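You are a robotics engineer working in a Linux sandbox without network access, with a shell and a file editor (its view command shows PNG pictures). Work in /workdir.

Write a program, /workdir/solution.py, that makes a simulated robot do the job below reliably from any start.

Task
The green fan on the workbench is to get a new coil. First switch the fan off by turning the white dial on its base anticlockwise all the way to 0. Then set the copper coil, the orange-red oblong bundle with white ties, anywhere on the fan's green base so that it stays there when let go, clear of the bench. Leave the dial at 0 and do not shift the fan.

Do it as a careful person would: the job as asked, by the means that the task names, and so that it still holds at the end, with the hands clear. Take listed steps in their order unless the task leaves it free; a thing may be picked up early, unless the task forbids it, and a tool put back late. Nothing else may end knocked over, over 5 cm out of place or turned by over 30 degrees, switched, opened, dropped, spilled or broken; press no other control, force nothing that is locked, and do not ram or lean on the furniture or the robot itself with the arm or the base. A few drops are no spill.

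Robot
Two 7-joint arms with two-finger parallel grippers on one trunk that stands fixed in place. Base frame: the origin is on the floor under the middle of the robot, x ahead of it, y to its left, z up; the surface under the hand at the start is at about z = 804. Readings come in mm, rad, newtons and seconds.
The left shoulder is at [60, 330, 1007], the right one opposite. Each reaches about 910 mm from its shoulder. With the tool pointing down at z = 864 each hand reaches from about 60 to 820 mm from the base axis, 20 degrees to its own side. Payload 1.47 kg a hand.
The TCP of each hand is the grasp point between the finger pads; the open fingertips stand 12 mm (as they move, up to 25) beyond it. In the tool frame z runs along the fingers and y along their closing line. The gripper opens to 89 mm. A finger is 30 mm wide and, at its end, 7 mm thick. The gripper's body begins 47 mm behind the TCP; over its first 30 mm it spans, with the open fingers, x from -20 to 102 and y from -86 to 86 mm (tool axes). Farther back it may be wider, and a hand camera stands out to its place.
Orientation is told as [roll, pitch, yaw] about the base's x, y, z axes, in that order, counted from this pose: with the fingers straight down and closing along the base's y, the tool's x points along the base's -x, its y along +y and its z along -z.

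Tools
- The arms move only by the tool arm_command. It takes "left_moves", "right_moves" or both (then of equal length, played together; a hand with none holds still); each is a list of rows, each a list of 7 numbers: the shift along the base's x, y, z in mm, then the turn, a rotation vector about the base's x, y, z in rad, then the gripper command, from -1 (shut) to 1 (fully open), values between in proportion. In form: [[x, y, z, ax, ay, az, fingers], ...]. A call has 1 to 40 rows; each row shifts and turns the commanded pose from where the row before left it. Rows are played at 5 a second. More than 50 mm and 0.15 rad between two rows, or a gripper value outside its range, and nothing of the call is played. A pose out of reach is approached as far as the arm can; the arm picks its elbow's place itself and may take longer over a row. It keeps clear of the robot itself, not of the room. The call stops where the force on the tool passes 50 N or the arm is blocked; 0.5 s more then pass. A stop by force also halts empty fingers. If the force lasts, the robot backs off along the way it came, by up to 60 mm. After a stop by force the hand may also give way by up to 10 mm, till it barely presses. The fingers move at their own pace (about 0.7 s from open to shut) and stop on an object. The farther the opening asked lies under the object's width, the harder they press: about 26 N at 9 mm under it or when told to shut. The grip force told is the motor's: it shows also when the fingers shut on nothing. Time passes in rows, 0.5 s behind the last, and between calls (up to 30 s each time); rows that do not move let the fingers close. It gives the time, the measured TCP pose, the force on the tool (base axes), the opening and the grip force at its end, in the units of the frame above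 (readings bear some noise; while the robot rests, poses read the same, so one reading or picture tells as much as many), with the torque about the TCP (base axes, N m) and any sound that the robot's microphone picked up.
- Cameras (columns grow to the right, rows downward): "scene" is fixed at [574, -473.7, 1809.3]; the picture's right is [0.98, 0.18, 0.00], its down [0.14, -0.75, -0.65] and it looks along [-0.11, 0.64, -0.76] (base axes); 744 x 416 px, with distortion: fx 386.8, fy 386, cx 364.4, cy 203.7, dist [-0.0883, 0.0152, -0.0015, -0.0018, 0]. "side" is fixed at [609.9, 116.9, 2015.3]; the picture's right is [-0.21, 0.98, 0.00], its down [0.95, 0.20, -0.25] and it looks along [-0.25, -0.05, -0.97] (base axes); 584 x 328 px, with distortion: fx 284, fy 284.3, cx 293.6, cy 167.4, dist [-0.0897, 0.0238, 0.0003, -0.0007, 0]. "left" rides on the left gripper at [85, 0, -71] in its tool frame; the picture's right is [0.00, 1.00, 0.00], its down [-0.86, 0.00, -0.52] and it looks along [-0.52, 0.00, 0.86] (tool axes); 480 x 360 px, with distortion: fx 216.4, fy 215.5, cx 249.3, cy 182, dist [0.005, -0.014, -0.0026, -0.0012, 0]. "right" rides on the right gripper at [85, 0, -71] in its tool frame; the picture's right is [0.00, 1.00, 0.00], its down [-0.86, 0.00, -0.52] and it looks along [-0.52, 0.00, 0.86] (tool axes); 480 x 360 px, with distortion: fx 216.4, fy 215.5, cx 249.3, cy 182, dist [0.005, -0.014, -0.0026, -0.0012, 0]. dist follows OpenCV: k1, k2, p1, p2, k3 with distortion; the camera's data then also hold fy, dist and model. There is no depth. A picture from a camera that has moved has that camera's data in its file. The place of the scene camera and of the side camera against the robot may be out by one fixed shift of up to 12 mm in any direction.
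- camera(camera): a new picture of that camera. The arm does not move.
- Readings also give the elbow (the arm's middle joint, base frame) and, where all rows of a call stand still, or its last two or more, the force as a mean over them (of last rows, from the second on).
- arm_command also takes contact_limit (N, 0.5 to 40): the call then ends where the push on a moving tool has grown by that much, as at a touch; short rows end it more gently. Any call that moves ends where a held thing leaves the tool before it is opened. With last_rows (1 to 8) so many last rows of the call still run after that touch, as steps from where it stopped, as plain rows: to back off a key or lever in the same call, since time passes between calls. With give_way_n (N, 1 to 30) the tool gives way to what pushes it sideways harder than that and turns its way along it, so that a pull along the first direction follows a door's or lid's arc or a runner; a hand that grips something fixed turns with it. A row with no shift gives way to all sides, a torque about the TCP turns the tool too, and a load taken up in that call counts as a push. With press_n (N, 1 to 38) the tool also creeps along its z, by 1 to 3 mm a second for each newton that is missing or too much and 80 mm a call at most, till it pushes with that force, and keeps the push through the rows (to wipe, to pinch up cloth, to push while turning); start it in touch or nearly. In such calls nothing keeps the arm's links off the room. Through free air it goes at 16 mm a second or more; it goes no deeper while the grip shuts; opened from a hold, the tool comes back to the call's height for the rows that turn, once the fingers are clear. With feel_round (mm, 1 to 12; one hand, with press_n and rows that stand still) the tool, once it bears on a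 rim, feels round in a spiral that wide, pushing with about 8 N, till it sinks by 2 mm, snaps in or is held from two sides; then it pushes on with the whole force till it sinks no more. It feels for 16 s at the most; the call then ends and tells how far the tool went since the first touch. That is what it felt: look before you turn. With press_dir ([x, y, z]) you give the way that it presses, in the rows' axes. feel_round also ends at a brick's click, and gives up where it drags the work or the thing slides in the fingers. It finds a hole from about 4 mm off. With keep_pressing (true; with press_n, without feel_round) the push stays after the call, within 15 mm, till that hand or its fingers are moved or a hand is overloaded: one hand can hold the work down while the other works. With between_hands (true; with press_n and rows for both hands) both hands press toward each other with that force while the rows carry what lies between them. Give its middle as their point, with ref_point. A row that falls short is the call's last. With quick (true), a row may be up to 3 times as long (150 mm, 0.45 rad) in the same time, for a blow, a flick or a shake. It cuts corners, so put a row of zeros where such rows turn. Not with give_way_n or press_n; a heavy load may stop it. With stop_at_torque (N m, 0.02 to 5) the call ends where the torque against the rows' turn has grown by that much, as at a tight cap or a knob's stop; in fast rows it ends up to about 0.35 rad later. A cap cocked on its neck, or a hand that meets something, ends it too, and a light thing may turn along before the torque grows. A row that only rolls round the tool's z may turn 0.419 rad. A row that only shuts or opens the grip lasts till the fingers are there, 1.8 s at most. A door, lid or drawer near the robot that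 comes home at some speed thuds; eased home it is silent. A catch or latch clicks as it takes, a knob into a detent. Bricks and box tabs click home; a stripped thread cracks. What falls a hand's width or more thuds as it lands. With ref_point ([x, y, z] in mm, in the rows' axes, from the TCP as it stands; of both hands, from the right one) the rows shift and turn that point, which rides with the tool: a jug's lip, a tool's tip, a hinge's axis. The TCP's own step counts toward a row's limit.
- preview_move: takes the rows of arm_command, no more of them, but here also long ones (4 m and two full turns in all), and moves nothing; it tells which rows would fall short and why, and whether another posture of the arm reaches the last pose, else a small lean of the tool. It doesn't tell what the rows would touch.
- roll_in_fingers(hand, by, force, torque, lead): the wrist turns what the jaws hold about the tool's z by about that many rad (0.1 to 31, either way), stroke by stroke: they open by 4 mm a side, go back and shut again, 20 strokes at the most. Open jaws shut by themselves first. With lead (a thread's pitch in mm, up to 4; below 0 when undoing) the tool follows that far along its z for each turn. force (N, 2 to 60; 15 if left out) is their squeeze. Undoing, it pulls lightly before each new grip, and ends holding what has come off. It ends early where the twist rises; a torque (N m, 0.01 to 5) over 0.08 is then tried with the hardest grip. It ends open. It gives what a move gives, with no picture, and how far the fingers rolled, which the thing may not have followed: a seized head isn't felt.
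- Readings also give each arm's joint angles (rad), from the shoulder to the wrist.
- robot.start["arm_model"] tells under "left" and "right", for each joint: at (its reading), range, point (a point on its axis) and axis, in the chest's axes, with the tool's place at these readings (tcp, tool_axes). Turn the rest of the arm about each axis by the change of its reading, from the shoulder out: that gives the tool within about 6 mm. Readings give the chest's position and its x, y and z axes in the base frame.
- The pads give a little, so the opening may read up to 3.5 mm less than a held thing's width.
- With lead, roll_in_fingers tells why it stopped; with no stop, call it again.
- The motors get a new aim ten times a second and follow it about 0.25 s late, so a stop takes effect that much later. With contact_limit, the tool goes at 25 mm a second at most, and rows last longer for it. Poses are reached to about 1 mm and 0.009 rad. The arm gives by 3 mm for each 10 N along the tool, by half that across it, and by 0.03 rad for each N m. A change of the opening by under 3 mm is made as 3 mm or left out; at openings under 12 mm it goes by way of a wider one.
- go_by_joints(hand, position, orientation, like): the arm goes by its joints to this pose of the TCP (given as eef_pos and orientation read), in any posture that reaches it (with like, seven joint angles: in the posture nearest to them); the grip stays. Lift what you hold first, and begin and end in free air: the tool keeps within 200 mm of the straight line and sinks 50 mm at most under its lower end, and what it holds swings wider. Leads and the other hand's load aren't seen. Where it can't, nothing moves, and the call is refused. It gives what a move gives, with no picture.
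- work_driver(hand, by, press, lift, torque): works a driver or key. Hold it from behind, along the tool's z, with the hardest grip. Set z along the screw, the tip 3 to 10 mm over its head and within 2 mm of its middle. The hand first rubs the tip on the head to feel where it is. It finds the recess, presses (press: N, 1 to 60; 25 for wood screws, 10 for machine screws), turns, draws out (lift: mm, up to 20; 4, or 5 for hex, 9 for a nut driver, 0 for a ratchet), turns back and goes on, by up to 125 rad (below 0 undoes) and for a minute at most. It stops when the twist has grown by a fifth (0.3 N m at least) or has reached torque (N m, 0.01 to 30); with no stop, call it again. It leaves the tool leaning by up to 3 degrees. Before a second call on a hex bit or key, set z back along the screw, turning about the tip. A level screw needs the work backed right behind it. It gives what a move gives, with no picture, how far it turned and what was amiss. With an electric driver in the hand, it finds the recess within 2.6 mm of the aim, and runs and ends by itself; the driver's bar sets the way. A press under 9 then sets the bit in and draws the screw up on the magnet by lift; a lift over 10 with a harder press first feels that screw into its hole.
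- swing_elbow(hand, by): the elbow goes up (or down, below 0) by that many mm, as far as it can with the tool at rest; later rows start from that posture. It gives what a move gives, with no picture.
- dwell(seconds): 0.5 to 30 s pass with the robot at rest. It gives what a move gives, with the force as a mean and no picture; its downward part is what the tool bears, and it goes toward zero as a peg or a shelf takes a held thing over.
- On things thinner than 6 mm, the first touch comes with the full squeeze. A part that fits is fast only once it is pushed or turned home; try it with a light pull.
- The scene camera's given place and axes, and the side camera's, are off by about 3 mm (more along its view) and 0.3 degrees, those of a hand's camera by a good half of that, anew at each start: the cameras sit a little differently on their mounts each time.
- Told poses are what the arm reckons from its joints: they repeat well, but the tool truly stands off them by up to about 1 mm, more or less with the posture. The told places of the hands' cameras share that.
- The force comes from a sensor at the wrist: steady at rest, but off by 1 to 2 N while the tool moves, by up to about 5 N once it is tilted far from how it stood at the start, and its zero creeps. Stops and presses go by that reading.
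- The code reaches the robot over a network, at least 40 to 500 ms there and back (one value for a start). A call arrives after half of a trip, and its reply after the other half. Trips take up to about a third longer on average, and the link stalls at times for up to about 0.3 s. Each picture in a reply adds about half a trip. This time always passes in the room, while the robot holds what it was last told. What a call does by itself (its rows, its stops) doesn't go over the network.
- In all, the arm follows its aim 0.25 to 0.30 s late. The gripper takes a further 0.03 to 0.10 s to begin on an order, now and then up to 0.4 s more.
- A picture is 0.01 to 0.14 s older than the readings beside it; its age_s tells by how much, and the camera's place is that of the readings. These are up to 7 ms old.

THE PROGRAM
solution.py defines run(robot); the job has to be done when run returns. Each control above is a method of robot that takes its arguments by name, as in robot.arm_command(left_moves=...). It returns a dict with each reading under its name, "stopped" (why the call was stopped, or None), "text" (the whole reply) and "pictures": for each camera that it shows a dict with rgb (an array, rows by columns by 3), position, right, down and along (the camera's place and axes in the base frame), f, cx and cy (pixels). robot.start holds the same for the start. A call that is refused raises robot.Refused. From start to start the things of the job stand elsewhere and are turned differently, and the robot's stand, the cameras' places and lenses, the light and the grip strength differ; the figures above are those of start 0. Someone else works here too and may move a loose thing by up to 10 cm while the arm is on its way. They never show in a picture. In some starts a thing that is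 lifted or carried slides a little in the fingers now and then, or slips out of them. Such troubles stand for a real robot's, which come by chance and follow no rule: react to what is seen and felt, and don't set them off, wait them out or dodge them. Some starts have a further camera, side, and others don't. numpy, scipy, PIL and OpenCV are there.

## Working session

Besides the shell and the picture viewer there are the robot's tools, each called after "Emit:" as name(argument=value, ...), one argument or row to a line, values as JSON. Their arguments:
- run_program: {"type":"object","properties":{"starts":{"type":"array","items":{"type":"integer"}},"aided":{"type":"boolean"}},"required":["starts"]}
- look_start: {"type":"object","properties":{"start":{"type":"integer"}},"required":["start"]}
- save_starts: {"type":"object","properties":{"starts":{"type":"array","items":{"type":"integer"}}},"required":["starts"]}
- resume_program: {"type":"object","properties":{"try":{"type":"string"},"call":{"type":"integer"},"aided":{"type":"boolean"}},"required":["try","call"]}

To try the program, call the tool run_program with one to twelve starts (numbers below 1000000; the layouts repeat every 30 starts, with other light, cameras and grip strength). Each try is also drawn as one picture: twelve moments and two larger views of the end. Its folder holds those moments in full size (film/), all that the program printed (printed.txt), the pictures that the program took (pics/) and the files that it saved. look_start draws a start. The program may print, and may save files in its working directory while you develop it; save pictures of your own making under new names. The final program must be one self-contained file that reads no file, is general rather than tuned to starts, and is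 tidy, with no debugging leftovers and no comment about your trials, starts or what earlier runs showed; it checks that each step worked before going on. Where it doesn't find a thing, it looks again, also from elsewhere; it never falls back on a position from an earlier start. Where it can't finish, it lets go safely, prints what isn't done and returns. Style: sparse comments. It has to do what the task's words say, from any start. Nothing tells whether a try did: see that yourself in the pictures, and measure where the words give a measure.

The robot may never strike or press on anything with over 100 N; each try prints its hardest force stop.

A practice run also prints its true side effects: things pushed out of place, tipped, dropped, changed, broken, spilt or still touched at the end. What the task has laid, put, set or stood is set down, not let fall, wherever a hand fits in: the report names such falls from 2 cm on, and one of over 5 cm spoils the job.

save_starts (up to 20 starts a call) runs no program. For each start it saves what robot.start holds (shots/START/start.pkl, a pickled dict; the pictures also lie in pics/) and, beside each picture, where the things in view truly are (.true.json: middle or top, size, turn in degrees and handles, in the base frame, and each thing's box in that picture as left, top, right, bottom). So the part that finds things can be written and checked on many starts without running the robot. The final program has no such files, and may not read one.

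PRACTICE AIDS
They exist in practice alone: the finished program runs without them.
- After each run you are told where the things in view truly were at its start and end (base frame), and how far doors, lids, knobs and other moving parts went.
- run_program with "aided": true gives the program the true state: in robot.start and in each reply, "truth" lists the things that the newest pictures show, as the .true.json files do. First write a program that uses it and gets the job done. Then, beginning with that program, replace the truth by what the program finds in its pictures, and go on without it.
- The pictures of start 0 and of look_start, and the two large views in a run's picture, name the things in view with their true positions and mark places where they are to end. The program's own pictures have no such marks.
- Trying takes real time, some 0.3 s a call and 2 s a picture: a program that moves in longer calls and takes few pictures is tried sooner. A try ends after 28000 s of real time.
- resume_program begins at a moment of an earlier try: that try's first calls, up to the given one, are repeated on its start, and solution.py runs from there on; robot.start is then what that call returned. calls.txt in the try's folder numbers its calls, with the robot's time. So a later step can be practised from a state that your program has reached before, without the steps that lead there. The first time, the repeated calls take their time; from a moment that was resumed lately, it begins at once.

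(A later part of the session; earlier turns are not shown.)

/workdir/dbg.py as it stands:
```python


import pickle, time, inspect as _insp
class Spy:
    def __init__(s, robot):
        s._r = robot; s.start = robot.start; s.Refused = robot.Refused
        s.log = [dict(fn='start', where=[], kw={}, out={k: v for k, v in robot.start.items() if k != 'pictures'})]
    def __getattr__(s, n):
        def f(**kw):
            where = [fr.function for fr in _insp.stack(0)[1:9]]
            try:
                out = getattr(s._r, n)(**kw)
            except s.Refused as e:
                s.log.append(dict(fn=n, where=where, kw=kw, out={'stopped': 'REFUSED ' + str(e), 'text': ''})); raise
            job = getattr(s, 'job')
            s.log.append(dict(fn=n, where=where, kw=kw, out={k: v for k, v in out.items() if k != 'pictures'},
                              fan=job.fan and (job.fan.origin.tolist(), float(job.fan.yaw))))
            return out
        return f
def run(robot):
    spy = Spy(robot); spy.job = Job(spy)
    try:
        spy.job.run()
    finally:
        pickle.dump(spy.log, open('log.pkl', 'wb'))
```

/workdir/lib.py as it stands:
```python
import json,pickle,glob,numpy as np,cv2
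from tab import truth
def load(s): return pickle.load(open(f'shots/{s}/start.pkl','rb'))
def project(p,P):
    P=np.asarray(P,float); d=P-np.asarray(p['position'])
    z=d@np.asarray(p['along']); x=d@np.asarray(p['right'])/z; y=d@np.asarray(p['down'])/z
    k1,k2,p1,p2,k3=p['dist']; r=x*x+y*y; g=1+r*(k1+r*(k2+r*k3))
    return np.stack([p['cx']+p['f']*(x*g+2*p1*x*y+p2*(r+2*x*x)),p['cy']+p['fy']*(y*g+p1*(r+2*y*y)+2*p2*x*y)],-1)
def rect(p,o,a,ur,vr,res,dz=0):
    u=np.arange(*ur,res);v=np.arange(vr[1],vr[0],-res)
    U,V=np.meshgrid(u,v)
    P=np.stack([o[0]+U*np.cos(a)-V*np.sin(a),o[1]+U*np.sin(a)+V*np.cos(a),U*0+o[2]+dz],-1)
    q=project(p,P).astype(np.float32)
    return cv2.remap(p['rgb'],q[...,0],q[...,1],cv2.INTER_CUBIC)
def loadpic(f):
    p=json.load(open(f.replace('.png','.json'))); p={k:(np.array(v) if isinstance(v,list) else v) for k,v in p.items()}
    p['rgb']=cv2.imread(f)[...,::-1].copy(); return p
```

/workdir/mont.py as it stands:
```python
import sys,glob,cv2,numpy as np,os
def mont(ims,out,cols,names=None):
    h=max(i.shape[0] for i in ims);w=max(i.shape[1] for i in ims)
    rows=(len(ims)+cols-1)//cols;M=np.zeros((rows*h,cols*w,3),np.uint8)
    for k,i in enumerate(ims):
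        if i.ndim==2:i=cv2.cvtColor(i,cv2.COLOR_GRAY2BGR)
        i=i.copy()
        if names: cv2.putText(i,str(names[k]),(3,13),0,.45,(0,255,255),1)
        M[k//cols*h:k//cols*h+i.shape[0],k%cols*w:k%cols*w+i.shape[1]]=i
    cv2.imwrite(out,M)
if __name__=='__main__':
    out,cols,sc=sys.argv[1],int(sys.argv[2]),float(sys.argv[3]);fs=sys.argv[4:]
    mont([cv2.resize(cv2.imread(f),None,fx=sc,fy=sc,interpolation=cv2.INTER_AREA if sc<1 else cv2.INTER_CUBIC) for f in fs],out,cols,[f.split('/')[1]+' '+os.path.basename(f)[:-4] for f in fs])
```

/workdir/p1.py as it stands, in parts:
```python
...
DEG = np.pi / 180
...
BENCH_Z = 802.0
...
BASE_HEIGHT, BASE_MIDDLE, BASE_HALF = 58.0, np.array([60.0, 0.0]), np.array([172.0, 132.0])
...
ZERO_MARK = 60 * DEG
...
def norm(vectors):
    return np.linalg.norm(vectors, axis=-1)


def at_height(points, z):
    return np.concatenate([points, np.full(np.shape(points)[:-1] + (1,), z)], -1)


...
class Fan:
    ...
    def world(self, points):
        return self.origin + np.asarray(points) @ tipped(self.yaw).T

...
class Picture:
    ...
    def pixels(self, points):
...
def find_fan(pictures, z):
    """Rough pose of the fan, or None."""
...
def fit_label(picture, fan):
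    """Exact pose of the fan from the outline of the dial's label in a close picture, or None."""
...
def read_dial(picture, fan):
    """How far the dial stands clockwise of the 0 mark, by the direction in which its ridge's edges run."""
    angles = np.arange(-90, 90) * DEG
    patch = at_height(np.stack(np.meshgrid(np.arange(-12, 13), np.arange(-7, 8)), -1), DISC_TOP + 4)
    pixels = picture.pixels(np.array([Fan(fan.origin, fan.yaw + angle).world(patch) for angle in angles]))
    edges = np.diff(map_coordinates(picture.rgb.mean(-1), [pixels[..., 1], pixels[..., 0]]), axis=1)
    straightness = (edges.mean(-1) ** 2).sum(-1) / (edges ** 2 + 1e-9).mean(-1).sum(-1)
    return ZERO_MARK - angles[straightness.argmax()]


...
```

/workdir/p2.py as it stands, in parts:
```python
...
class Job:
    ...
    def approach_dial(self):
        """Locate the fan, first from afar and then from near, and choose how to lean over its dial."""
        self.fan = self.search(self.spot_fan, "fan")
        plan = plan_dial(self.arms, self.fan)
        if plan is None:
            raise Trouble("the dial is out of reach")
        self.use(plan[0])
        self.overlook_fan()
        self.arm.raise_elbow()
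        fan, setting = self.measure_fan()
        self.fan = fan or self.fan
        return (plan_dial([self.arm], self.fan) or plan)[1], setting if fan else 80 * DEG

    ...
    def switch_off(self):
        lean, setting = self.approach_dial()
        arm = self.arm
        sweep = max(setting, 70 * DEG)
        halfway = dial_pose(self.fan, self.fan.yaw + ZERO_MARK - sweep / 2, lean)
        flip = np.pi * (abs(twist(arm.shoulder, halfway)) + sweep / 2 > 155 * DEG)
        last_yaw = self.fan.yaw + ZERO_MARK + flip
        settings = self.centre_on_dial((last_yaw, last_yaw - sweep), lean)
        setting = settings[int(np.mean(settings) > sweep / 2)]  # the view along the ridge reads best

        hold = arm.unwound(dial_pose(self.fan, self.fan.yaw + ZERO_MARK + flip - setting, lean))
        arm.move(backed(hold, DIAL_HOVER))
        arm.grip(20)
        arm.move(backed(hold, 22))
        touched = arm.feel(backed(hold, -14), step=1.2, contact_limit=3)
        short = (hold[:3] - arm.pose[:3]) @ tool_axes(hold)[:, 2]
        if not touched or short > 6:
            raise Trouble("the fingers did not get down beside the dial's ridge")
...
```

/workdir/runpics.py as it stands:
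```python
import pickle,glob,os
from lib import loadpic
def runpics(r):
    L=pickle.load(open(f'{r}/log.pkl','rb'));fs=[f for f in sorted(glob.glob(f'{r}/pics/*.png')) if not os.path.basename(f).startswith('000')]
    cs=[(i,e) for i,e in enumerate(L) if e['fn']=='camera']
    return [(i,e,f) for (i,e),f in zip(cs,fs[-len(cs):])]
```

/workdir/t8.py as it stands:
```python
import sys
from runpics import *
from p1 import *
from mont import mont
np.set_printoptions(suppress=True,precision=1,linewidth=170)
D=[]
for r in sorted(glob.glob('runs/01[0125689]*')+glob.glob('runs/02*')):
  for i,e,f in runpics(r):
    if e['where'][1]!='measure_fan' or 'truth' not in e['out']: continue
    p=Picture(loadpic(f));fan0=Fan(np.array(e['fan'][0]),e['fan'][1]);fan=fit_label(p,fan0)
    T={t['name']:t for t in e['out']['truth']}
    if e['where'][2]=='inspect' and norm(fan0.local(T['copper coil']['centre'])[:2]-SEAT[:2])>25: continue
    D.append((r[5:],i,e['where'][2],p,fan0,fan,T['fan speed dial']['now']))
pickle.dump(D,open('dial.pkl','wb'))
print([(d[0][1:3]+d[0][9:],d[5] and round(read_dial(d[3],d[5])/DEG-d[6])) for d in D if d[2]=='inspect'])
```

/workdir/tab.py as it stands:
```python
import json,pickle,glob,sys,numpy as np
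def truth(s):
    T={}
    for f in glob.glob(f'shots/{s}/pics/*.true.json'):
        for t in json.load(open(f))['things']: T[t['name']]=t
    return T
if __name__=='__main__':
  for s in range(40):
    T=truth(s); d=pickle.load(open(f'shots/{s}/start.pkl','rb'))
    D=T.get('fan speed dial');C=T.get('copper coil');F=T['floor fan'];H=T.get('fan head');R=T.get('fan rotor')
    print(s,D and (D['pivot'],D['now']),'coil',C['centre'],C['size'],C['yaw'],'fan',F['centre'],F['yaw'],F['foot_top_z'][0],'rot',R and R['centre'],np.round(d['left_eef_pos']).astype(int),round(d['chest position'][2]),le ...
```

```bash
cd /workdir && ls runs/029_start363/pics/*.png | sed -n 9,14p; python - <<'E'
import cv2,glob
from mont import mont
fs=sorted(glob.glob('runs/029_start363/pics/*.png'))[8:11]
mont([cv2.imread(f) for f in fs],'m363.png',3,[f[-12:] for f in fs])
E
python t8.py >/dev/null; cat > t12.py <<'E'
import pickle
from p1 import *
D=pickle.load(open('dial.pkl','rb'))
from collections import defaultdict
R=defaultdict(list)
for r,i,w,p,f0,f,now in D:
    if w in('approach_dial','centre_on_dial'): R[r].append((w[0],None if f is None else round(read_dial(p,f)/DEG-now),now))
for r,v in R.items():
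    print(r,round(v[0][2]),[x[1] for x in v][:6],end=' | ')
E
python t12.py
```

```text
runs/029_start363/pics/009_left.png
runs/029_start363/pics/012_left.png
runs/029_start363/pics/014_left.png
runs/029_start363/pics/023_scene.png
runs/029_start363/pics/024_right.png
runs/029_start363/pics/025_left.png
010_start1 80 [2, 7, 0] | 010_start10 80 [0, -1, 0] | 010_start11 80 [4, 2, 0] | 010_start13 80 [2, 1, -1] | 010_start2 80 [0, 0, 1] | 010_start3 80 [1, 5, 0] | 010_start4 80 [2, 3, -1] | 010_start5 80 [1, 9, 0, -5, 0, -3] | 010_start6 80 [0, 0, 1] | 010_start7 80 [1, 11, 0, -1, 0, -6] | 010_start8 80 [-1, 8, 0] | 010_start9 80 [1, 10, 0] | 011_start14 80 [0, 0, -1] | 011_start15 80 [2, 12, 0] | 011_start16 80 [2, 10, 0] | 011_start17 80 [1, 10, 0] | 011_start18 80 [1, 7, 0] | 011_start19 80 [0, -2, 0] | 011_start21 80 [4, 10, 0] | 011_start22 80 [0, 2, 0] | 011_start24 80 [2, 12, 0] | 011_start25 80 [1, 7, -1] | 011_start27 80 [1, 5, 0] | 011_start28 80 [1, 10, 0] | 012_start12 80 [-1, 4, -1] | 012_start13 80 [1, 2, 0] | 012_start15 80 [1, 11, -1] | 012_start16 80 [1, 6, 0] | 012_start18 80 [2, 7, 0] | 012_start29 80 [1, 5, 0] | 015_start20 80 [1, 10, 0] | 015_start23 80 [0, 11, 0] | 015_start29 80 [1, 6, 0] | 015_start7 80 [1, 11, -1] | 016_start1 80 [2, 7, -1] | 016_start10 80 [0, 2, -1] | 016_start11 80 [3, 2, -1] | 016_start14 80 [0, 0, 0] | 016_start2 80 [0, 0, 1] | 016_start3 80 [2, 6, 0] | 016_start8 80 [-1, 8, 0] | 016_start9 80 [0, 10, -1] | 018_start0 80 [-1, 5, 0] | 018_start4 80 [-2, 5, 0] | 018_start6 80 [0, 0, 1] | 018_start9 80 [2, -1, 0] | 019_start10 80 [-1, 1, -1] | 019_start11 80 [2, 2, 0] | 019_start14 80 [0, 0, 1] | 019_start3 80 [1, 7, 0] | 019_start8 80 [1, 7, 0] | 019_start9 80 [2, 11, 0] | Traceback (most recent call last):
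  File "/workdir/t8.py", line 12, in <module>
    if e['where'][2]=='inspect' and norm(fan0.local(T['copper coil']['centre'])[:2]-SEAT[:2])>25: continue
                                                    ~^^^^^^^^^^^^^^^
KeyError: 'copper coil'
```

View /workdir/m363.png

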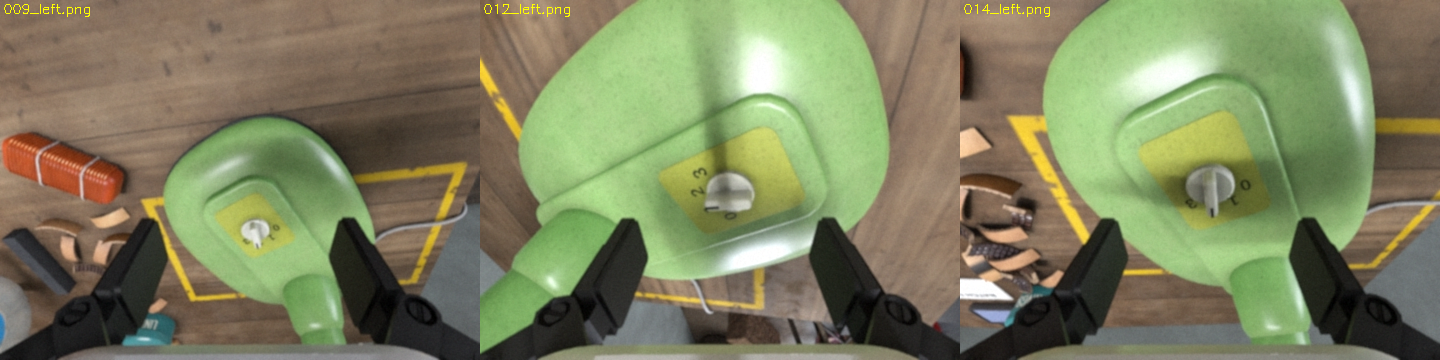

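```bash
cd /workdir && cat runpics.py; ls runs | sed 's/_start.*//' | uniq -c | tr '\n' ' '; head -30 runs/028_start360/calls.txt 2>/dev/null | cut -c1-120; nproc
```

```text
import pickle,glob,os
from lib import loadpic
def runpics(r):
    L=pickle.load(open(f'{r}/log.pkl','rb'));fs=[f for f in sorted(glob.glob(f'{r}/pics/*.png')) if not os.path.basename(f).startswith('000')]
    cs=[(i,e) for i,e in enumerate(L) if e['fn']=='camera']
    return [(i,e,f) for (i,e),f in zip(cs,fs[-len(cs):])]
      1 003       1 007       3 008       4 009      12 010      12 011       6 012       1 013       1 014       4 015       8 016      10 017       4 018       6 019       5 020      10 021       8 022       8 023       1 024       1 025      10 026      10 027      10 028       1 029 1 0.2 s camera
2 0.6 s camera
3 1.1 s camera
4 1.5 s camera
5 5.5 s arm_command
6 8.9 s arm_command
7 10.1 s swing_elbow
8 10.3 s camera
9 15.1 s arm_command
10 15.3 s camera
11 18.8 s arm_command
12 19.1 s camera
13 20.4 s arm_command
14 22.2 s arm_command
15 23.2 s arm_command
16 28.5 s arm_command
17 29.5 s arm_command
18 31.1 s arm_command
19 37.2 s arm_command
20 42.8 s arm_command
21 44.2 s arm_command
22 45.5 s arm_command
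23 47.3 s arm_command
24 47.6 s camera
25 52.5 s arm_command
26 52.8 s camera
27 53.2 s camera
28 53.7 s camera
29 54.1 s camera
30 55.6 s preview_move
2
```

```bash
cd /workdir && cat > t13.py <<'E'
import glob,os,pickle
from lib import loadpic
from p1 import *
from multiprocessing import Pool
def one(r):
    fs=sorted(glob.glob(r+'/pics/*.png'))
    first=[f for f in fs if os.path.basename(f).startswith('000')]
    rest=[f for f in fs if f not in first][len(first):]
    fan=find_fan([Picture(loadpic(f)) for f in first],BENCH_Z+BASE_HEIGHT)
    out=[]
    sel=list(zip(rest[:4],('over','across','along','after'),(80,80,80,0)))+[(rest[-2],'inspect',0)]
    if '363' in r: sel=sel[:3]
    for f,w,t in sel:
        if 'scene' in f or 'side' in f: continue
        p=Picture(loadpic(f))
        rough=find_fan([p],fan.origin[2])
        if rough and norm(rough.origin-fan.origin)<30: rough.yaw=fan.yaw
        g=(rough and fit_label(p,rough)) or fit_label(p,fan)
        fan=g or fan
        out.append((r[5:],w,f,fan,g is not None,t))
    return out
R=sum(Pool(2).map(one,sorted(glob.glob('runs/01[0125678]*')+glob.glob('runs/019*')+glob.glob('runs/02[01236789]*'))),[])
pickle.dump(R,open('dial2.pkl','wb'));print(len(R))
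E
time python t13.py
cat > t14.py <<'E'
import pickle
from lib import loadpic
from p1 import *
from scipy.ndimage import gaussian_filter1d
R=pickle.load(open('dial2.pkl','rb'))
angles = np.arange(-90, 90) * DEG
def samples(p,fan,z=12,L=12,W=7):
    patch = at_height(np.stack(np.meshgrid(np.arange(-L, L+1), np.arange(-W, W+1)), -1), z)
    px = p.pixels(np.array([Fan(fan.origin, fan.yaw + a).world(patch) for a in angles]))
    return map_coordinates(p.rgb.mean(-1), [px[..., 1], px[..., 0]])
def st(e): return (e.mean(-1) ** 2).sum(-1) / (e ** 2 + 1e-9).mean(-1).sum(-1)
def en(e): return (e.mean(-1) ** 2).sum(-1)
M={'d1':lambda s:st(np.diff(s,axis=1)),'d2':lambda s:st(np.diff(s,2,axis=1)),
   'e1':lambda s:en(np.diff(s,axis=1)),'e2':lambda s:en(np.diff(s,2,axis=1)),
   'd1*d2':lambda s:st(np.diff(s,axis=1))*st(np.diff(s,2,axis=1)),
   'd1*e2':lambda s:st(np.diff(s,axis=1))*en(np.diff(s,2,axis=1))**.5,
   'd1*e1':lambda s:st(np.diff(s,axis=1))*en(np.diff(s,1,axis=1))**.5}
S=[samples(Picture(loadpic(x[2])),x[3]) for x in R]
for n,m in M.items():
    print(n)
    for w in('over','across','along','after','inspect'):
        E=[];G=[]
        for x,s in zip(R,S):
            if x[1]!=w: continue
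            sc=m(s);err=(ZERO_MARK-angles)/DEG-x[5]
            near=abs((err+90)%180-90)
            E.append(err[sc.argmax()]);G.append(sc[near>35].max()/sc[near<15].max())
        E=np.array(E);G=np.sort(G);ok=abs(E)<25
        print(f'   {w:8} n{len(E)} gross{(~ok).sum()} mean{E[ok].mean():.1f} range{E[ok].min():.0f}..{E[ok].max():.0f} rival med{np.median(G):.2f} top',G[-4:].round(2))
E
python t14.py
```

```text
608
d1
   over     n120 gross0 mean0.8 range-8..4 rival med0.34 top [0.52 0.54 0.57 0.58]
   across   n124 gross2 mean5.6 range-2..24 rival med0.28 top [0.96 1.11 1.22 1.33]
   along    n124 gross0 mean-0.2 range-19..8 rival med0.22 top [0.47 0.47 0.72 0.81]
   after    n118 gross4 mean0.1 range-1..3 rival med0.17 top [2.09 2.61 2.91 9.95]
   inspect  n122 gross0 mean-3.1 range-18..18 rival med0.22 top [0.71 0.78 0.83 0.98]
d2
   over     n120 gross0 mean1.1 range-3..6 rival med0.33 top [0.64 0.65 0.66 0.76]
   across   n124 gross4 mean0.8 range-4..7 rival med0.40 top [1.03 1.09 1.1  1.67]
   along    n124 gross0 mean-0.1 range-16..11 rival med0.10 top [0.62 0.78 0.94 0.96]
   after    n118 gross4 mean0.1 range-1..2 rival med0.15 top [ 5.19  5.26  6.85 23.13]
   inspect  n122 gross1 mean-1.1 range-21..19 rival med0.31 top [0.59 0.68 0.72 1.09]
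e1
   over     n120 gross0 mean1.6 range-2..5 rival med0.13 top [0.29 0.31 0.33 0.38]
   across   n124 gross2 mean-2.7 range-20..12 rival med0.34 top [0.91 0.91 1.1  1.43]
   along    n124 gross0 mean-0.0 range-7..23 rival med0.03 top [0.17 0.26 0.26 0.62]
   after    n118 gross4 mean0.3 range-2..4 rival med0.09 top [1.82 3.12 5.29 9.92]
   inspect  n122 gross0 mean2.0 range-20..22 rival med0.14 top [0.59 0.63 0.75 0.8 ]
e2
   over     n120 gross0 mean1.2 range-2..8 rival med0.07 top [0.3  0.35 0.48 0.6 ]
   across   n124 gross9 mean-3.1 range-20..4 rival med0.46 top [1.14 1.35 1.4  1.57]
   along    n124 gross0 mean0.0 range-7..23 rival med0.01 top [0.12 0.15 0.29 0.68]
   after    n118 gross4 mean0.2 range-3..4 rival med0.04 top [ 4.62  9.05 17.28 33.09]
   inspect  n122 gross3 mean2.6 range-22..21 rival med0.23 top [0.83 1.12 1.24 1.61]
d1*d2
   over     n120 gross0 mean1.1 range-3..5 rival med0.10 top [0.28 0.31 0.32 0.35]
   across   n124 gross3 mean2.3 range-5..10 rival med0.11 top [0.99 1.21 1.38 1.89]
   along    n124 gross0 mean-0.1 range-17..10 rival med0.02 top [0.24 0.44 0.6  0.67]
   after    n118 gross4 mean0.1 range-1..2 rival med0.02 top [ 10.75  15.04  43.12 229.92]
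   inspect  n122 gross0 mean-2.3 range-20..19 rival med0.07 top [0.42 0.55 0.57 0.69]
d1*e2
   over     n120 gross0 mean1.0 range-4..7 rival med0.06 top [0.18 0.19 0.21 0.23]
   across   n124 gross0 mean1.2 range-9..19 rival med0.21 top [0.86 0.86 0.87 1.07]
   along    n124 gross0 mean-0.2 range-17..9 rival med0.01 top [0.15 0.17 0.25 0.64]
   after    n118 gross4 mean0.1 range-2..2 rival med0.03 top [ 4.3   8.6  17.63 39.87]
   inspect  n122 gross0 mean-1.1 range-20..20 rival med0.11 top [0.32 0.44 0.48 0.62]
d1*e1
   over     n120 gross0 mean1.1 range-6..5 rival med0.10 top [0.27 0.29 0.33 0.33]
   across   n124 gross3 mean4.9 range-2..12 rival med0.14 top [0.9  1.13 1.18 1.29]
   along    n124 gross0 mean-0.2 range-19..5 rival med0.03 top [0.18 0.23 0.26 0.73]
   after    n118 gross4 mean0.2 range-1..3 rival med0.04 top [ 2.8   4.6   6.71 29.62]
   inspect  n122 gross0 mean-2.0 range-18..19 rival med0.08 top [0.53 0.62 0.64 0.72]
real	0m21.849s
user	0m38.880s
sys	0m2.847s
```

```bash
cd /workdir && sed -n '1,/^S=/p' t14.py > t15.py && cat >> t15.py <<'E'
for x,s in zip(R,S):
    err=(ZERO_MARK-angles)/DEG-x[5]
    e=[round(err[M[n](s).argmax()]) for n in('d1','d1*e2')]
    if max(map(abs,e))>(13 if x[1]=='across' else 8 if x[1]=='inspect' else 4): print(x[0],x[1],x[2][-13:],x[4],e)
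E
python t15.py
```

```text
012_start13 inspect /065_left.png False [-18, -20]
012_start18 over /009_left.png True [2, 7]
012_start29 inspect /096_left.png False [-14, -13]
018_start0 along /007_left.png True [-5, -4]
018_start4 across 006_right.png True [24, 19]
018_start4 along /007_left.png True [-19, -17]
018_start6 along /007_left.png True [8, 9]
018_start9 along /007_left.png True [-7, -7]
019_start11 inspect /203_left.png True [18, 20]
020_start2 after /031_left.png True [42, 42]
020_start3 after /031_left.png True [39, 39]
020_start4 after /030_left.png True [41, 40]
020_start8 after /031_left.png True [40, 40]
022_start18 over /009_left.png True [4, 5]
027_start326 over /009_left.png True [-8, -4]
028_start363 across /012_left.png True [-87, -3]
029_start363 over /009_left.png True [4, 5]
029_start363 across /012_left.png True [-87, -2]
```

```bash
cd /workdir && sed -n '1,/^S=/p' t14.py > t15.py && cat >> t15.py <<'E'
for n in('d1','d1*e2'):
  for w in('over','across','along','after','inspect'):
    e=[round(((ZERO_MARK-angles)/DEG-x[5])[M[n](s).argmax()]) for x,s in zip(R,S) if x[1]==w and x[0][:3] not in('018','020')]
    print(n,w,dict(zip(*[a.tolist() for a in np.unique(e,return_counts=True)])))
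E
python t15.py; cat varD.py; head -20 varC.py
```

```text
d1 over {-8: 1, -3: 1, -2: 2, -1: 10, 0: 27, 1: 38, 2: 25, 3: 7, 4: 4}
d1 across {-87: 2, -2: 3, -1: 1, 0: 11, 1: 9, 2: 10, 3: 6, 4: 6, 5: 6, 6: 9, 7: 13, 8: 4, 9: 8, 10: 12, 11: 10, 12: 5}
d1 along {-1: 22, 0: 79, 1: 14}
d1 after {-1: 25, 0: 58, 1: 28, 2: 1, 3: 1}
d1 inspect {-18: 1, -14: 1, -7: 1, -6: 3, -5: 8, -4: 28, -3: 37, -2: 21, -1: 9, 0: 2, 1: 1, 18: 1}
d1*e2 over {-4: 1, -2: 2, -1: 10, 0: 31, 1: 28, 2: 28, 3: 9, 4: 3, 5: 2, 7: 1}
d1*e2 across {-9: 4, -8: 1, -7: 2, -6: 1, -5: 2, -4: 3, -3: 5, -2: 3, -1: 5, 0: 12, 1: 18, 2: 15, 3: 17, 4: 14, 5: 9, 6: 1, 8: 3}
d1*e2 along {-1: 19, 0: 87, 1: 9}
d1*e2 after {-2: 1, -1: 20, 0: 60, 1: 26, 2: 6}
d1*e2 inspect {-20: 1, -13: 1, -5: 1, -4: 1, -3: 5, -2: 27, -1: 41, 0: 29, 1: 6, 20: 1}


_feel, _switch, _zero = Arm.feel, Job.switch_off, at_zero
STATE = {'n': 0}
def feel(self, goal, step=35.0, turn=0.13, **limits):
    if STATE['n'] == 1 and limits.get('stop_at_torque') == 0.3:
        goal = shifted(goal, turn=-STATE['x'] * DEG)
    if STATE['n'] == 1 and limits.get('stop_at_torque') == 0.08:
        self.grip(22)
        self.move(backed(self.pose, 30))
        return True
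    return _feel(self, goal, step, turn, **limits)
def switch(self):
    global at_zero
    STATE['n'] += 1
    x = [t for t in self.robot.start['truth'] if t['name'] == 'fan speed dial'][0]['centre'][0]
    STATE['x'] = (3, 14, 33)[int(x) % 3]
    at_zero = (lambda s: True) if STATE['n'] == 1 else _zero
    try:
        _switch(self)
    finally:
        at_zero = _zero
Arm.feel, Job.switch_off = feel, switch


_search = Job.search
def search(self, find, name):
    n = [0]
    done = self.__dict__.setdefault('_done', set())
    def f(pictures):
        n[0] += 1
        found = find(pictures)
        if name not in done:
            hands = [p for p, c in zip(pictures, self.robot.start['pictures']) if c in ('left', 'right')]
            h = find(hands)
            print(name, n[0], bool(found), 'hands only:', h and np.round(getattr(h, 'origin', getattr(h, 'middle', None))))
            if n[0] < 5:
                return None
            done.add(name)
        return found
    return _search(self, f, name)
Job.search = search
```

```bash
cd /workdir && python - <<'E'
s=open('p1.py').read()
a='''    return ZERO_MARK - angles[straightness.argmax()]
'''
b='''    sharpness = norm(np.diff(edges.mean(-1)))  # a shadow's edge can be straight too, but it is soft
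    return ZERO_MARK - angles[(straightness * sharpness).argmax()]
'''
assert s.count(a)==1
open('p1.py','w').write(s.replace(a,b))
s=open('p2.py').read()
for a,b in [
('[1], setting if fan else 80 * DEG','[1], setting'),
('''        lean, setting = self.approach_dial()
        arm = self.arm
        sweep = max(setting, 70 * DEG)
''','''        lean, rough = self.approach_dial()
        arm = self.arm
        sweep = np.clip(rough, 70 * DEG, 120 * DEG)
'''),
('''        setting = settings[int(np.mean(settings) > sweep / 2)]  # the view along the ridge reads best
''','''        voted = np.median([rough, *settings])
        along_ridge = settings[int(voted > sweep / 2)]
        setting = along_ridge if abs(along_ridge - voted) < 10 * DEG else voted
''')]:
    assert s.count(a)==1,a
    s=s.replace(a,b)
open('p2.py','w').write(s)
E
cat p1.py p2.py > solution.py; python -c "import solution"; awk 'length>120' solution.py; cp p1.py p1_v27.py; cp p2.py p2_v27.py; md5sum solution.py
```

```text
19d84090eef448cb79070ee1ac265b73  solution.py
```

Emit:
run_program(
  starts=[363],
)

```text
start 363: the program ran to its end; ended at 116 s after 59 calls; force stops 0; side effects: none; picture: runs/030_start363/film.png
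truly, at the start (base frame, mm): fan speed dial middle [518.0, 105.0, 866.0], turned to 80.0 degrees (shut 0.0, open 120.0); copper coil middle [450.0, -133.0, 818.0], turned -29.0 degrees; floor fan middle [580.0, 137.0, 999.0], turned 93.0 degrees; fan rotor middle [681.0, 133.0, 1335.0], turned to 44887.0 degrees (shut 0.0, open 360.0); fan head middle [723.0, 191.0, 1302.0], turned to -0.2 degrees (shut 0.0, open -24.0)
truly, at the end (base frame, mm): fan speed dial middle [518.0, 105.0, 866.0], turned to 0.0 degrees (shut 0.0, open 120.0); copper coil middle [577.0, 141.0, 876.0], turned 51.0 degrees; floor fan middle [580.0, 137.0, 999.0], turned 93.0 degrees
truly, parts that move: fan speed dial turns from 0 (shut) to 120 (open) degrees: 80 at the start, -0 to 80 on the way, 0 at the end; fan rotor turns from 0 (shut) to 360 (open) degrees: 44887 at the start, 44887 to 276110 on the way, 276110 at the end; fan head turns from 0 (shut) to -24 (open) degrees: -0.2 at the start, -0.2 to -0.2 on the way, -0.2 at the end; left bench drawer slides from 0 (shut) to 320 (open) mm: 0 at the start, 0 to 0 on the way, 0 at the end; middle bench drawer slides from 0 (shut) to 320 (open) mm: 0 at the start, 0 to 0 on the way, 0 at the end
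The dial is at 0.
The coil lies on the fan's base.
```

```bash
cd /workdir && cat p1.py p2.py varD.py dbg.py > solution.py
```

```text
(no output)
```

Emit:
run_program(
  starts=[2,3,363],
  aided=true,
)

```text
start 2: the program ran to its end; ended at 192 s after 107 calls; force stops 0; side effects: none; picture: runs/031_start2/film.png
truly, at the start (base frame, mm): fan speed dial middle [607.0, 127.0, 874.0], turned to 80.0 degrees (shut 0.0, open 120.0); copper coil middle [362.0, -21.0, 826.0], turned -172.0 degrees; floor fan middle [675.0, 144.0, 1007.0], turned 80.0 degrees
truly, at the end (base frame, mm): fan speed dial middle [607.0, 127.0, 874.0], turned to 0.0 degrees (shut 0.0, open 120.0); copper coil middle [672.0, 148.0, 884.0], turned -143.0 degrees; floor fan middle [675.0, 144.0, 1007.0], turned 80.0 degrees
truly, parts that move: fan speed dial turns from 0 (shut) to 120 (open) degrees: 80 at the start, 0 to 80 on the way, 0 at the end; left bench drawer slides from 0 (shut) to 320 (open) mm: 0 at the start, 0 to 0 on the way, 0 at the end; fan rotor turns from 0 (shut) to 360 (open) degrees: 98571.5 at the start, 98571.5 to 751882 on the way, 751882 at the end; fan head turns from 0 (shut) to -24 (open) degrees: -0.2 at the start, -0.2 to -0.2 on the way, -0.2 at the end
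Setback: the dial is no longer seen at 0
The dial is at 0.
The coil lies on the fan's base.

start 3: the program ran to its end; ended at 213 s after 132 calls; force stops 0; side effects: none; picture: runs/031_start3/film.png
truly, at the start (base frame, mm): fan speed dial middle [518.0, 105.0, 869.0], turned to 80.0 degrees (shut 0.0, open 120.0); copper coil middle [450.0, -133.0, 820.0], turned -29.0 degrees; floor fan middle [580.0, 137.0, 1002.0], turned 93.0 degrees; fan rotor middle [681.0, 133.0, 1338.0], turned to 45308.4 degrees (shut 0.0, open 360.0)
truly, at the end (base frame, mm): fan speed dial middle [518.0, 105.0, 869.0], turned to 0.0 degrees (shut 0.0, open 120.0); copper coil middle [578.0, 139.0, 878.0], turned 51.0 degrees; floor fan middle [580.0, 137.0, 1002.0], turned 93.0 degrees
truly, parts that move: fan speed dial turns from 0 (shut) to 120 (open) degrees: 80 at the start, 0 to 80 on the way, 0 at the end; fan rotor turns from 0 (shut) to 360 (open) degrees: 45308.4 at the start, 45308.4 to 655733 on the way, 655733 at the end; left bench drawer slides from 0 (shut) to 320 (open) mm: 0 at the start, 0 to 0 on the way, 0 at the end; fan head turns from 0 (shut) to -24 (open) degrees: -0.2 at the start, -0.2 to -0.2 on the way, -0.2 at the end
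Setback: the dial is no longer seen at 0
Setback: the coil slid in the fingers
The dial is at 0.
The coil lies on the fan's base.

start 363: the program ran to its end; ended at 176 s after 108 calls; force stops 0; side effects: none; picture: runs/031_start363/film.png
truly, at the start (base frame, mm): fan speed dial middle [518.0, 105.0, 866.0], turned to 80.0 degrees (shut 0.0, open 120.0); copper coil middle [450.0, -133.0, 818.0], turned -29.0 degrees; floor fan middle [580.0, 137.0, 999.0], turned 93.0 degrees; fan rotor middle [681.0, 133.0, 1335.0], turned to 44887.0 degrees (shut 0.0, open 360.0); fan head middle [723.0, 191.0, 1302.0], turned to -0.2 degrees (shut 0.0, open -24.0)
truly, at the end (base frame, mm): fan speed dial middle [518.0, 105.0, 866.0], turned to 0.0 degrees (shut 0.0, open 120.0); copper coil middle [576.0, 141.0, 876.0], turned 51.0 degrees; floor fan middle [580.0, 137.0, 999.0], turned 93.0 degrees
truly, parts that move: fan speed dial turns from 0 (shut) to 120 (open) degrees: 80 at the start, 0 to 80 on the way, 0 at the end; fan rotor turns from 0 (shut) to 360 (open) degrees: 44887 at the start, 44887 to 669930 on the way, 669930 at the end; fan head turns from 0 (shut) to -24 (open) degrees: -0.2 at the start, -0.2 to -0.2 on the way, -0.2 at the end; left bench drawer slides from 0 (shut) to 320 (open) mm: 0 at the start, 0 to 0 on the way, 0 at the end; middle bench drawer slides from 0 (shut) to 320 (open) mm: 0 at the start, 0 to 0 on the way, 0 at the end
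Setback: the dial is no longer seen at 0
The dial is at 0.
The coil lies on the fan's base.
```

```bash
cd /workdir && cat p1.py p2.py > solution.py && cp solution.py final_v2.py && md5sum solution.py && python audit.py '031*'
```

```text
19d84090eef448cb79070ee1ac265b73  solution.py
031_start2 n108 t192 Fmax 3.2@95 |l Fz-2.4 rel[ 0.  0. -1.] tilt2>0 at[67.3  2.7 18.4] |l Tz0.01 err[ 0.9 -0.2  0.4] d-0.0 |l Fz-2.3 rel[0. 0. 0.] tilt0>0 at[67.5  1.2 17.6]
     ['the dial is no longer seen at 0']
031_start3 n133 t213 Fmax 3.1@44 |l Fz-2.9 rel[ 0. -1. -1.] tilt1>0 at[68.  -2.4 17.8] |l Tz-0.01 err[ 0.5 -0.2 -0.3] d-0.0 |l Fz-1.8 rel[ 0.  0. -1.] tilt0>0 at[68.6 -1.2 17.3]
     ['the dial is no longer seen at 0', 'the coil slid in the fingers']
031_start363 n109 t176 Fmax 3.6@45 |l Fz-2.6 rel[ 0. -1.  0.] tilt0>0 at[67.   0.  18.8] |l Tz-0.07 err[ 0.6  0.7 -0.3] d-0.0 |l Fz-2.6 rel[0. 0. 0.] tilt0>0 at[67.4  0.8 18.3]
     ['the dial is no longer seen at 0']
```

Emit:
run_program(
  starts=[420,421,422,423,424,425,426,427,428,429],
)

```text
start 420: the program ran to its end; ended at 126 s after 75 calls; force stops 0; side effects: none; picture: runs/032_start420/film.png
truly, at the start (base frame, mm): fan speed dial middle [495.0, 110.0, 863.0], turned to 80.0 degrees (shut 0.0, open 120.0); copper coil middle [455.0, -141.0, 814.0], turned -69.0 degrees; floor fan middle [543.0, 160.0, 996.0], turned 111.0 degrees; fan rotor middle [641.0, 188.0, 1331.0], turned to 44826.9 degrees (shut 0.0, open 360.0); fan head middle [663.0, 256.0, 1299.0], turned to -0.2 degrees (shut 0.0, open -24.0)
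truly, at the end (base frame, mm): fan speed dial middle [495.0, 110.0, 863.0], turned to 0.0 degrees (shut 0.0, open 120.0); copper coil middle [539.0, 162.0, 872.0], turned -111.0 degrees; floor fan middle [543.0, 160.0, 996.0], turned 111.0 degrees; fan rotor middle [641.0, 188.0, 1331.0], turned to 261654.0 degrees (shut 0.0, open 360.0); fan head middle [663.0, 256.0, 1299.0], turned to -0.2 degrees (shut 0.0, open -24.0)
truly, parts that move: fan speed dial turns from 0 (shut) to 120 (open) degrees: 80 at the start, 0 to 80 on the way, 0 at the end; fan rotor turns from 0 (shut) to 360 (open) degrees: 44826.9 at the start, 44826.9 to 261654 on the way, 261654 at the end; fan head turns from 0 (shut) to -24 (open) degrees: -0.2 at the start, -0.2 to -0.2 on the way, -0.2 at the end; left bench drawer slides from 0 (shut) to 320 (open) mm: 0 at the start, 0 to 0 on the way, 0 at the end; middle bench drawer slides from 0 (shut) to 320 (open) mm: 0 at the start, 0 to 0 on the way, 0 at the end
Setback: the coil is not between the fingers
The dial is at 0.
The coil lies on the fan's base.

start 421: the program ran to its end; ended at 95 s after 50 calls; force stops 0; side effects: none; picture: runs/032_start421/film.png
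truly, at the start (base frame, mm): fan speed dial middle [721.0, 31.0, 873.0], turned to 80.0 degrees (shut 0.0, open 120.0); copper coil middle [467.0, -95.0, 824.0], turned 137.0 degrees; floor fan middle [773.0, 77.0, 1006.0], turned 107.0 degrees
truly, at the end (base frame, mm): fan speed dial middle [721.0, 31.0, 873.0], turned to 0.0 degrees (shut 0.0, open 120.0); copper coil middle [766.0, 80.0, 882.0], turned -115.0 degrees; floor fan middle [773.0, 77.0, 1006.0], turned 107.0 degrees
truly, parts that move: fan speed dial turns from 0 (shut) to 120 (open) degrees: 80 at the start, 0 to 80.1 on the way, 0 at the end; left bench drawer slides from 0 (shut) to 320 (open) mm: 0 at the start, 0 to 0 on the way, 0 at the end; fan rotor turns from 0 (shut) to 360 (open) degrees: 97608.6 at the start, 97608.6 to 278010 on the way, 278010 at the end; middle bench drawer slides from 0 (shut) to 320 (open) mm: 0 at the start, 0 to 0 on the way, 0 at the end; fan head turns from 0 (shut) to -24 (open) degrees: -0.2 at the start, -0.2 to -0.2 on the way, -0.2 at the end
The dial is at 0.
The coil lies on the fan's base.

start 422: the program ran to its end; ended at 137 s after 76 calls; force stops 0; side effects: none; picture: runs/032_start422/film.png
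truly, at the start (base frame, mm): fan speed dial middle [607.0, 127.0, 874.0], turned to 80.0 degrees (shut 0.0, open 120.0); copper coil middle [362.0, -21.0, 825.0], turned -172.0 degrees; floor fan middle [675.0, 144.0, 1007.0], turned 80.0 degrees
truly, at the end (base frame, mm): fan speed dial middle [607.0, 127.0, 874.0], turned to 0.0 degrees (shut 0.0, open 120.0); copper coil middle [671.0, 149.0, 883.0], turned -143.0 degrees; floor fan middle [675.0, 144.0, 1007.0], turned 80.0 degrees
truly, parts that move: fan speed dial turns from 0 (shut) to 120 (open) degrees: 80 at the start, 0 to 80.1 on the way, 0 at the end; left bench drawer slides from 0 (shut) to 320 (open) mm: 0 at the start, 0 to 0 on the way, 0 at the end; fan rotor turns from 0 (shut) to 360 (open) degrees: 96344.9 at the start, 96344.9 to 307017 on the way, 307017 at the end; fan head turns from 0 (shut) to -24 (open) degrees: -0.2 at the start, -0.2 to -0.2 on the way, -0.2 at the end
Setback: stopped in row 5 (left hand): the held thing left the tool; the commanded pose is now the measured one
The dial is at 0.
The coil lies on the fan's base.

start 423: the program ran to its end; ended at 144 s after 108 calls; force stops 0; side effects: none; picture: runs/032_start423/film.png
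truly, at the start (base frame, mm): fan speed dial middle [518.0, 105.0, 875.0], turned to 80.0 degrees (shut 0.0, open 120.0); copper coil middle [450.0, -133.0, 826.0], turned -29.0 degrees; floor fan middle [580.0, 137.0, 1008.0], turned 93.0 degrees; fan rotor middle [681.0, 133.0, 1343.0], turned to 45188.0 degrees (shut 0.0, open 360.0); fan head middle [723.0, 190.0, 1311.0], turned to -0.2 degrees (shut 0.0, open -24.0)
truly, at the end (base frame, mm): fan speed dial middle [518.0, 105.0, 875.0], turned to 0.0 degrees (shut 0.0, open 120.0); copper coil middle [577.0, 141.0, 884.0], turned 51.0 degrees; floor fan middle [580.0, 137.0, 1008.0], turned 93.0 degrees
truly, parts that move: fan speed dial turns from 0 (shut) to 120 (open) degrees: 80 at the start, 0 to 80 on the way, 0 at the end; fan rotor turns from 0 (shut) to 360 (open) degrees: 45188 at the start, 45188 to 257949 on the way, 257949 at the end; fan head turns from 0 (shut) to -24 (open) degrees: -0.2 at the start, -0.2 to -0.2 on the way, -0.2 at the end; left bench drawer slides from 0 (shut) to 320 (open) mm: 0 at the start, 0 to 0 on the way, 0 at the end
Setback: the coil slid in the fingers
Setback: stopped in row 11 (left hand): the held thing left the tool; the commanded pose is now the measured one
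The dial is at 0.
The coil lies on the fan's base.

start 424: the program ran to its end; ended at 114 s after 56 calls; force stops 0; side effects: none; picture: runs/032_start424/film.png
truly, at the start (base frame, mm): fan speed dial middle [776.0, -72.0, 869.0], turned to 80.0 degrees (shut 0.0, open 120.0); copper coil middle [459.0, -162.0, 820.0], turned 115.0 degrees; floor fan middle [828.0, -26.0, 1002.0], turned 107.0 degrees
truly, at the end (base frame, mm): fan speed dial middle [776.0, -72.0, 869.0], turned to 0.0 degrees (shut 0.0, open 120.0); copper coil middle [824.0, -26.0, 878.0], turned 65.0 degrees; floor fan middle [828.0, -26.0, 1002.0], turned 107.0 degrees
truly, parts that move: fan speed dial turns from 0 (shut) to 120 (open) degrees: 80 at the start, 0 to 80 on the way, 0 at the end; left bench drawer slides from 0 (shut) to 320 (open) mm: 0 at the start, 0 to 0 on the way, 0 at the end; fan head turns from 0 (shut) to -24 (open) degrees: -0.2 at the start, -0.2 to -0.2 on the way, -0.2 at the end; fan rotor turns from 0 (shut) to 360 (open) degrees: 294871 at the start, 294871 to 294871 on the way, 294871 at the end
The dial is at 0.
The coil lies on the fan's base.

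start 425: the program ran to its end; ended at 124 s after 74 calls; force stops 0; side effects: none; picture: runs/032_start425/film.png
truly, at the start (base frame, mm): fan speed dial middle [526.0, 159.0, 872.0], turned to 80.0 degrees (shut 0.0, open 120.0); copper coil middle [470.0, -137.0, 823.0], turned 166.0 degrees; floor fan middle [586.0, 195.0, 1005.0], turned 96.0 degrees; fan rotor middle [687.0, 196.0, 1340.0], turned to 45428.8 degrees (shut 0.0, open 360.0)
truly, at the end (base frame, mm): fan speed dial middle [526.0, 159.0, 872.0], turned to 0.0 degrees (shut 0.0, open 120.0); copper coil middle [582.0, 195.0, 881.0], turned -126.0 degrees; floor fan middle [586.0, 195.0, 1005.0], turned 96.0 degrees; fan rotor middle [687.0, 196.0, 1340.0], turned to 280968.9 degrees (shut 0.0, open 360.0)
truly, parts that move: fan speed dial turns from 0 (shut) to 120 (open) degrees: 80 at the start, 0 to 80 on the way, 0 at the end; fan rotor turns from 0 (shut) to 360 (open) degrees: 45428.8 at the start, 45428.8 to 280969 on the way, 280969 at the end; left bench drawer slides from 0 (shut) to 320 (open) mm: 0 at the start, 0 to 0 on the way, 0 at the end; fan head turns from 0 (shut) to -24 (open) degrees: -0.2 at the start, -0.2 to -0.2 on the way, -0.2 at the end
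Setback: the coil is not between the fingers
The dial is at 0.
The coil lies on the fan's base.

start 426: the program ran to its end; ended at 138 s after 82 calls; force stops 0; side effects: none; picture: runs/032_start426/film.png
truly, at the start (base frame, mm): fan speed dial middle [588.0, 228.0, 868.0], turned to 80.0 degrees (shut 0.0, open 120.0); copper coil middle [460.0, -3.0, 820.0], turned -73.0 degrees; floor fan middle [654.0, 250.0, 1001.0], turned 83.0 degrees
truly, at the end (base frame, mm): fan speed dial middle [588.0, 228.0, 868.0], turned to 0.0 degrees (shut 0.0, open 120.0); copper coil middle [653.0, 252.0, 878.0], turned -139.0 degrees; floor fan middle [654.0, 250.0, 1001.0], turned 83.0 degrees
truly, parts that move: fan speed dial turns from 0 (shut) to 120 (open) degrees: 80 at the start, 0 to 80 on the way, 0 at the end; left bench drawer slides from 0 (shut) to 320 (open) mm: 0 at the start, 0 to 0 on the way, 0 at the end; fan rotor turns from 0 (shut) to 360 (open) degrees: 93336 at the start, 93336 to 294847 on the way, 294847 at the end; fan head turns from 0 (shut) to -24 (open) degrees: -0.2 at the start, -0.2 to -0.2 on the way, -0.2 at the end
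Setback: stopped in row 23 (left hand): the held thing left the tool; the commanded pose is now the measured one
The dial is at 0.
The coil lies on the fan's base.

start 427: the program ran to its end; ended at 109 s after 50 calls; force stops 0; side effects: none; picture: runs/032_start427/film.png
truly, at the start (base frame, mm): fan speed dial middle [659.0, 28.0, 871.0], turned to 80.0 degrees (shut 0.0, open 120.0); copper coil middle [359.0, -105.0, 822.0], turned 169.0 degrees; floor fan middle [720.0, 59.0, 1004.0], turned 92.0 degrees
truly, at the end (base frame, mm): fan speed dial middle [659.0, 28.0, 871.0], turned to 0.0 degrees (shut 0.0, open 120.0); copper coil middle [718.0, 63.0, 880.0], turned -130.0 degrees; floor fan middle [720.0, 59.0, 1004.0], turned 92.0 degrees
truly, parts that move: fan speed dial turns from 0 (shut) to 120 (open) degrees: 80 at the start, 0 to 80 on the way, 0 at the end; left bench drawer slides from 0 (shut) to 320 (open) mm: 0 at the start, 0 to 0 on the way, 0 at the end; fan rotor turns from 0 (shut) to 360 (open) degrees: 105732 at the start, 105732 to 306993 on the way, 306993 at the end; fan head turns from 0 (shut) to -24 (open) degrees: -0.2 at the start, -0.2 to -0.2 on the way, -0.2 at the end; middle bench drawer slides from 0 (shut) to 320 (open) mm: 0 at the start, 0 to 0 on the way, 0 at the end
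The dial is at 0.
The coil lies on the fan's base.

start 428: the program ran to its end; ended at 94 s after 55 calls; force stops 0; side effects: none; picture: runs/032_start428/film.png
truly, at the start (base frame, mm): fan speed dial middle [558.0, 122.0, 858.0], turned to 80.0 degrees (shut 0.0, open 120.0); copper coil middle [384.0, -109.0, 810.0], turned -137.0 degrees; floor fan middle [619.0, 156.0, 991.0], turned 94.0 degrees; fan rotor middle [720.0, 154.0, 1327.0], turned to 45248.2 degrees (shut 0.0, open 360.0)
truly, at the end (base frame, mm): fan speed dial middle [558.0, 122.0, 858.0], turned to 0.0 degrees (shut 0.0, open 120.0); copper coil middle [616.0, 160.0, 868.0], turned -128.0 degrees; floor fan middle [619.0, 156.0, 991.0], turned 94.0 degrees
truly, parts that move: fan speed dial turns from 0 (shut) to 120 (open) degrees: 80 at the start, 0 to 80 on the way, 0 at the end; fan rotor turns from 0 (shut) to 360 (open) degrees: 45248.2 at the start, 45248.2 to 265791 on the way, 265791 at the end; left bench drawer slides from 0 (shut) to 320 (open) mm: 0 at the start, 0 to 0 on the way, 0 at the end; fan head turns from 0 (shut) to -24 (open) degrees: -0.2 at the start, -0.2 to -0.2 on the way, -0.2 at the end; middle bench drawer slides from 0 (shut) to 320 (open) mm: 0 at the start, 0 to 0 on the way, 0 at the end
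The dial is at 0.
The coil lies on the fan's base.

start 429: the program ran to its end; ended at 146 s after 77 calls; force stops 0; side effects: none; picture: runs/032_start429/film.png
truly, at the start (base frame, mm): fan speed dial middle [480.0, 161.0, 868.0], turned to 80.0 degrees (shut 0.0, open 120.0); copper coil middle [388.0, -132.0, 819.0], turned 175.0 degrees; floor fan middle [531.0, 208.0, 1001.0], turned 107.0 degrees; fan rotor middle [630.0, 229.0, 1336.0], turned to 45910.3 degrees (shut 0.0, open 360.0); fan head middle [657.0, 295.0, 1304.0], turned to -0.2 degrees (shut 0.0, open -24.0)
truly, at the end (base frame, mm): fan speed dial middle [480.0, 161.0, 868.0], turned to 0.0 degrees (shut 0.0, open 120.0); copper coil middle [526.0, 210.0, 877.0], turned -115.0 degrees; floor fan middle [531.0, 208.0, 1001.0], turned 107.0 degrees; fan rotor middle [630.0, 229.0, 1336.0], turned to 302001.4 degrees (shut 0.0, open 360.0); fan head middle [657.0, 295.0, 1304.0], turned to -0.2 degrees (shut 0.0, open -24.0)
truly, parts that move: fan speed dial turns from 0 (shut) to 120 (open) degrees: 80 at the start, 0 to 80 on the way, 0 at the end; fan rotor turns from 0 (shut) to 360 (open) degrees: 45910.3 at the start, 45910.3 to 302001 on the way, 302001 at the end; fan head turns from 0 (shut) to -24 (open) degrees: -0.2 at the start, -0.2 to -0.2 on the way, -0.2 at the end; left bench drawer slides from 0 (shut) to 320 (open) mm: 0 at the start, 0 to 0 on the way, 0 at the end; middle bench drawer slides from 0 (shut) to 320 (open) mm: 0 at the start, 0 to 0 on the way, 0 at the end
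Setback: stopped in row 8 (left hand): the held thing left the tool; the commanded pose is now the measured one
The dial is at 0.
The coil lies on the fan's base.
```

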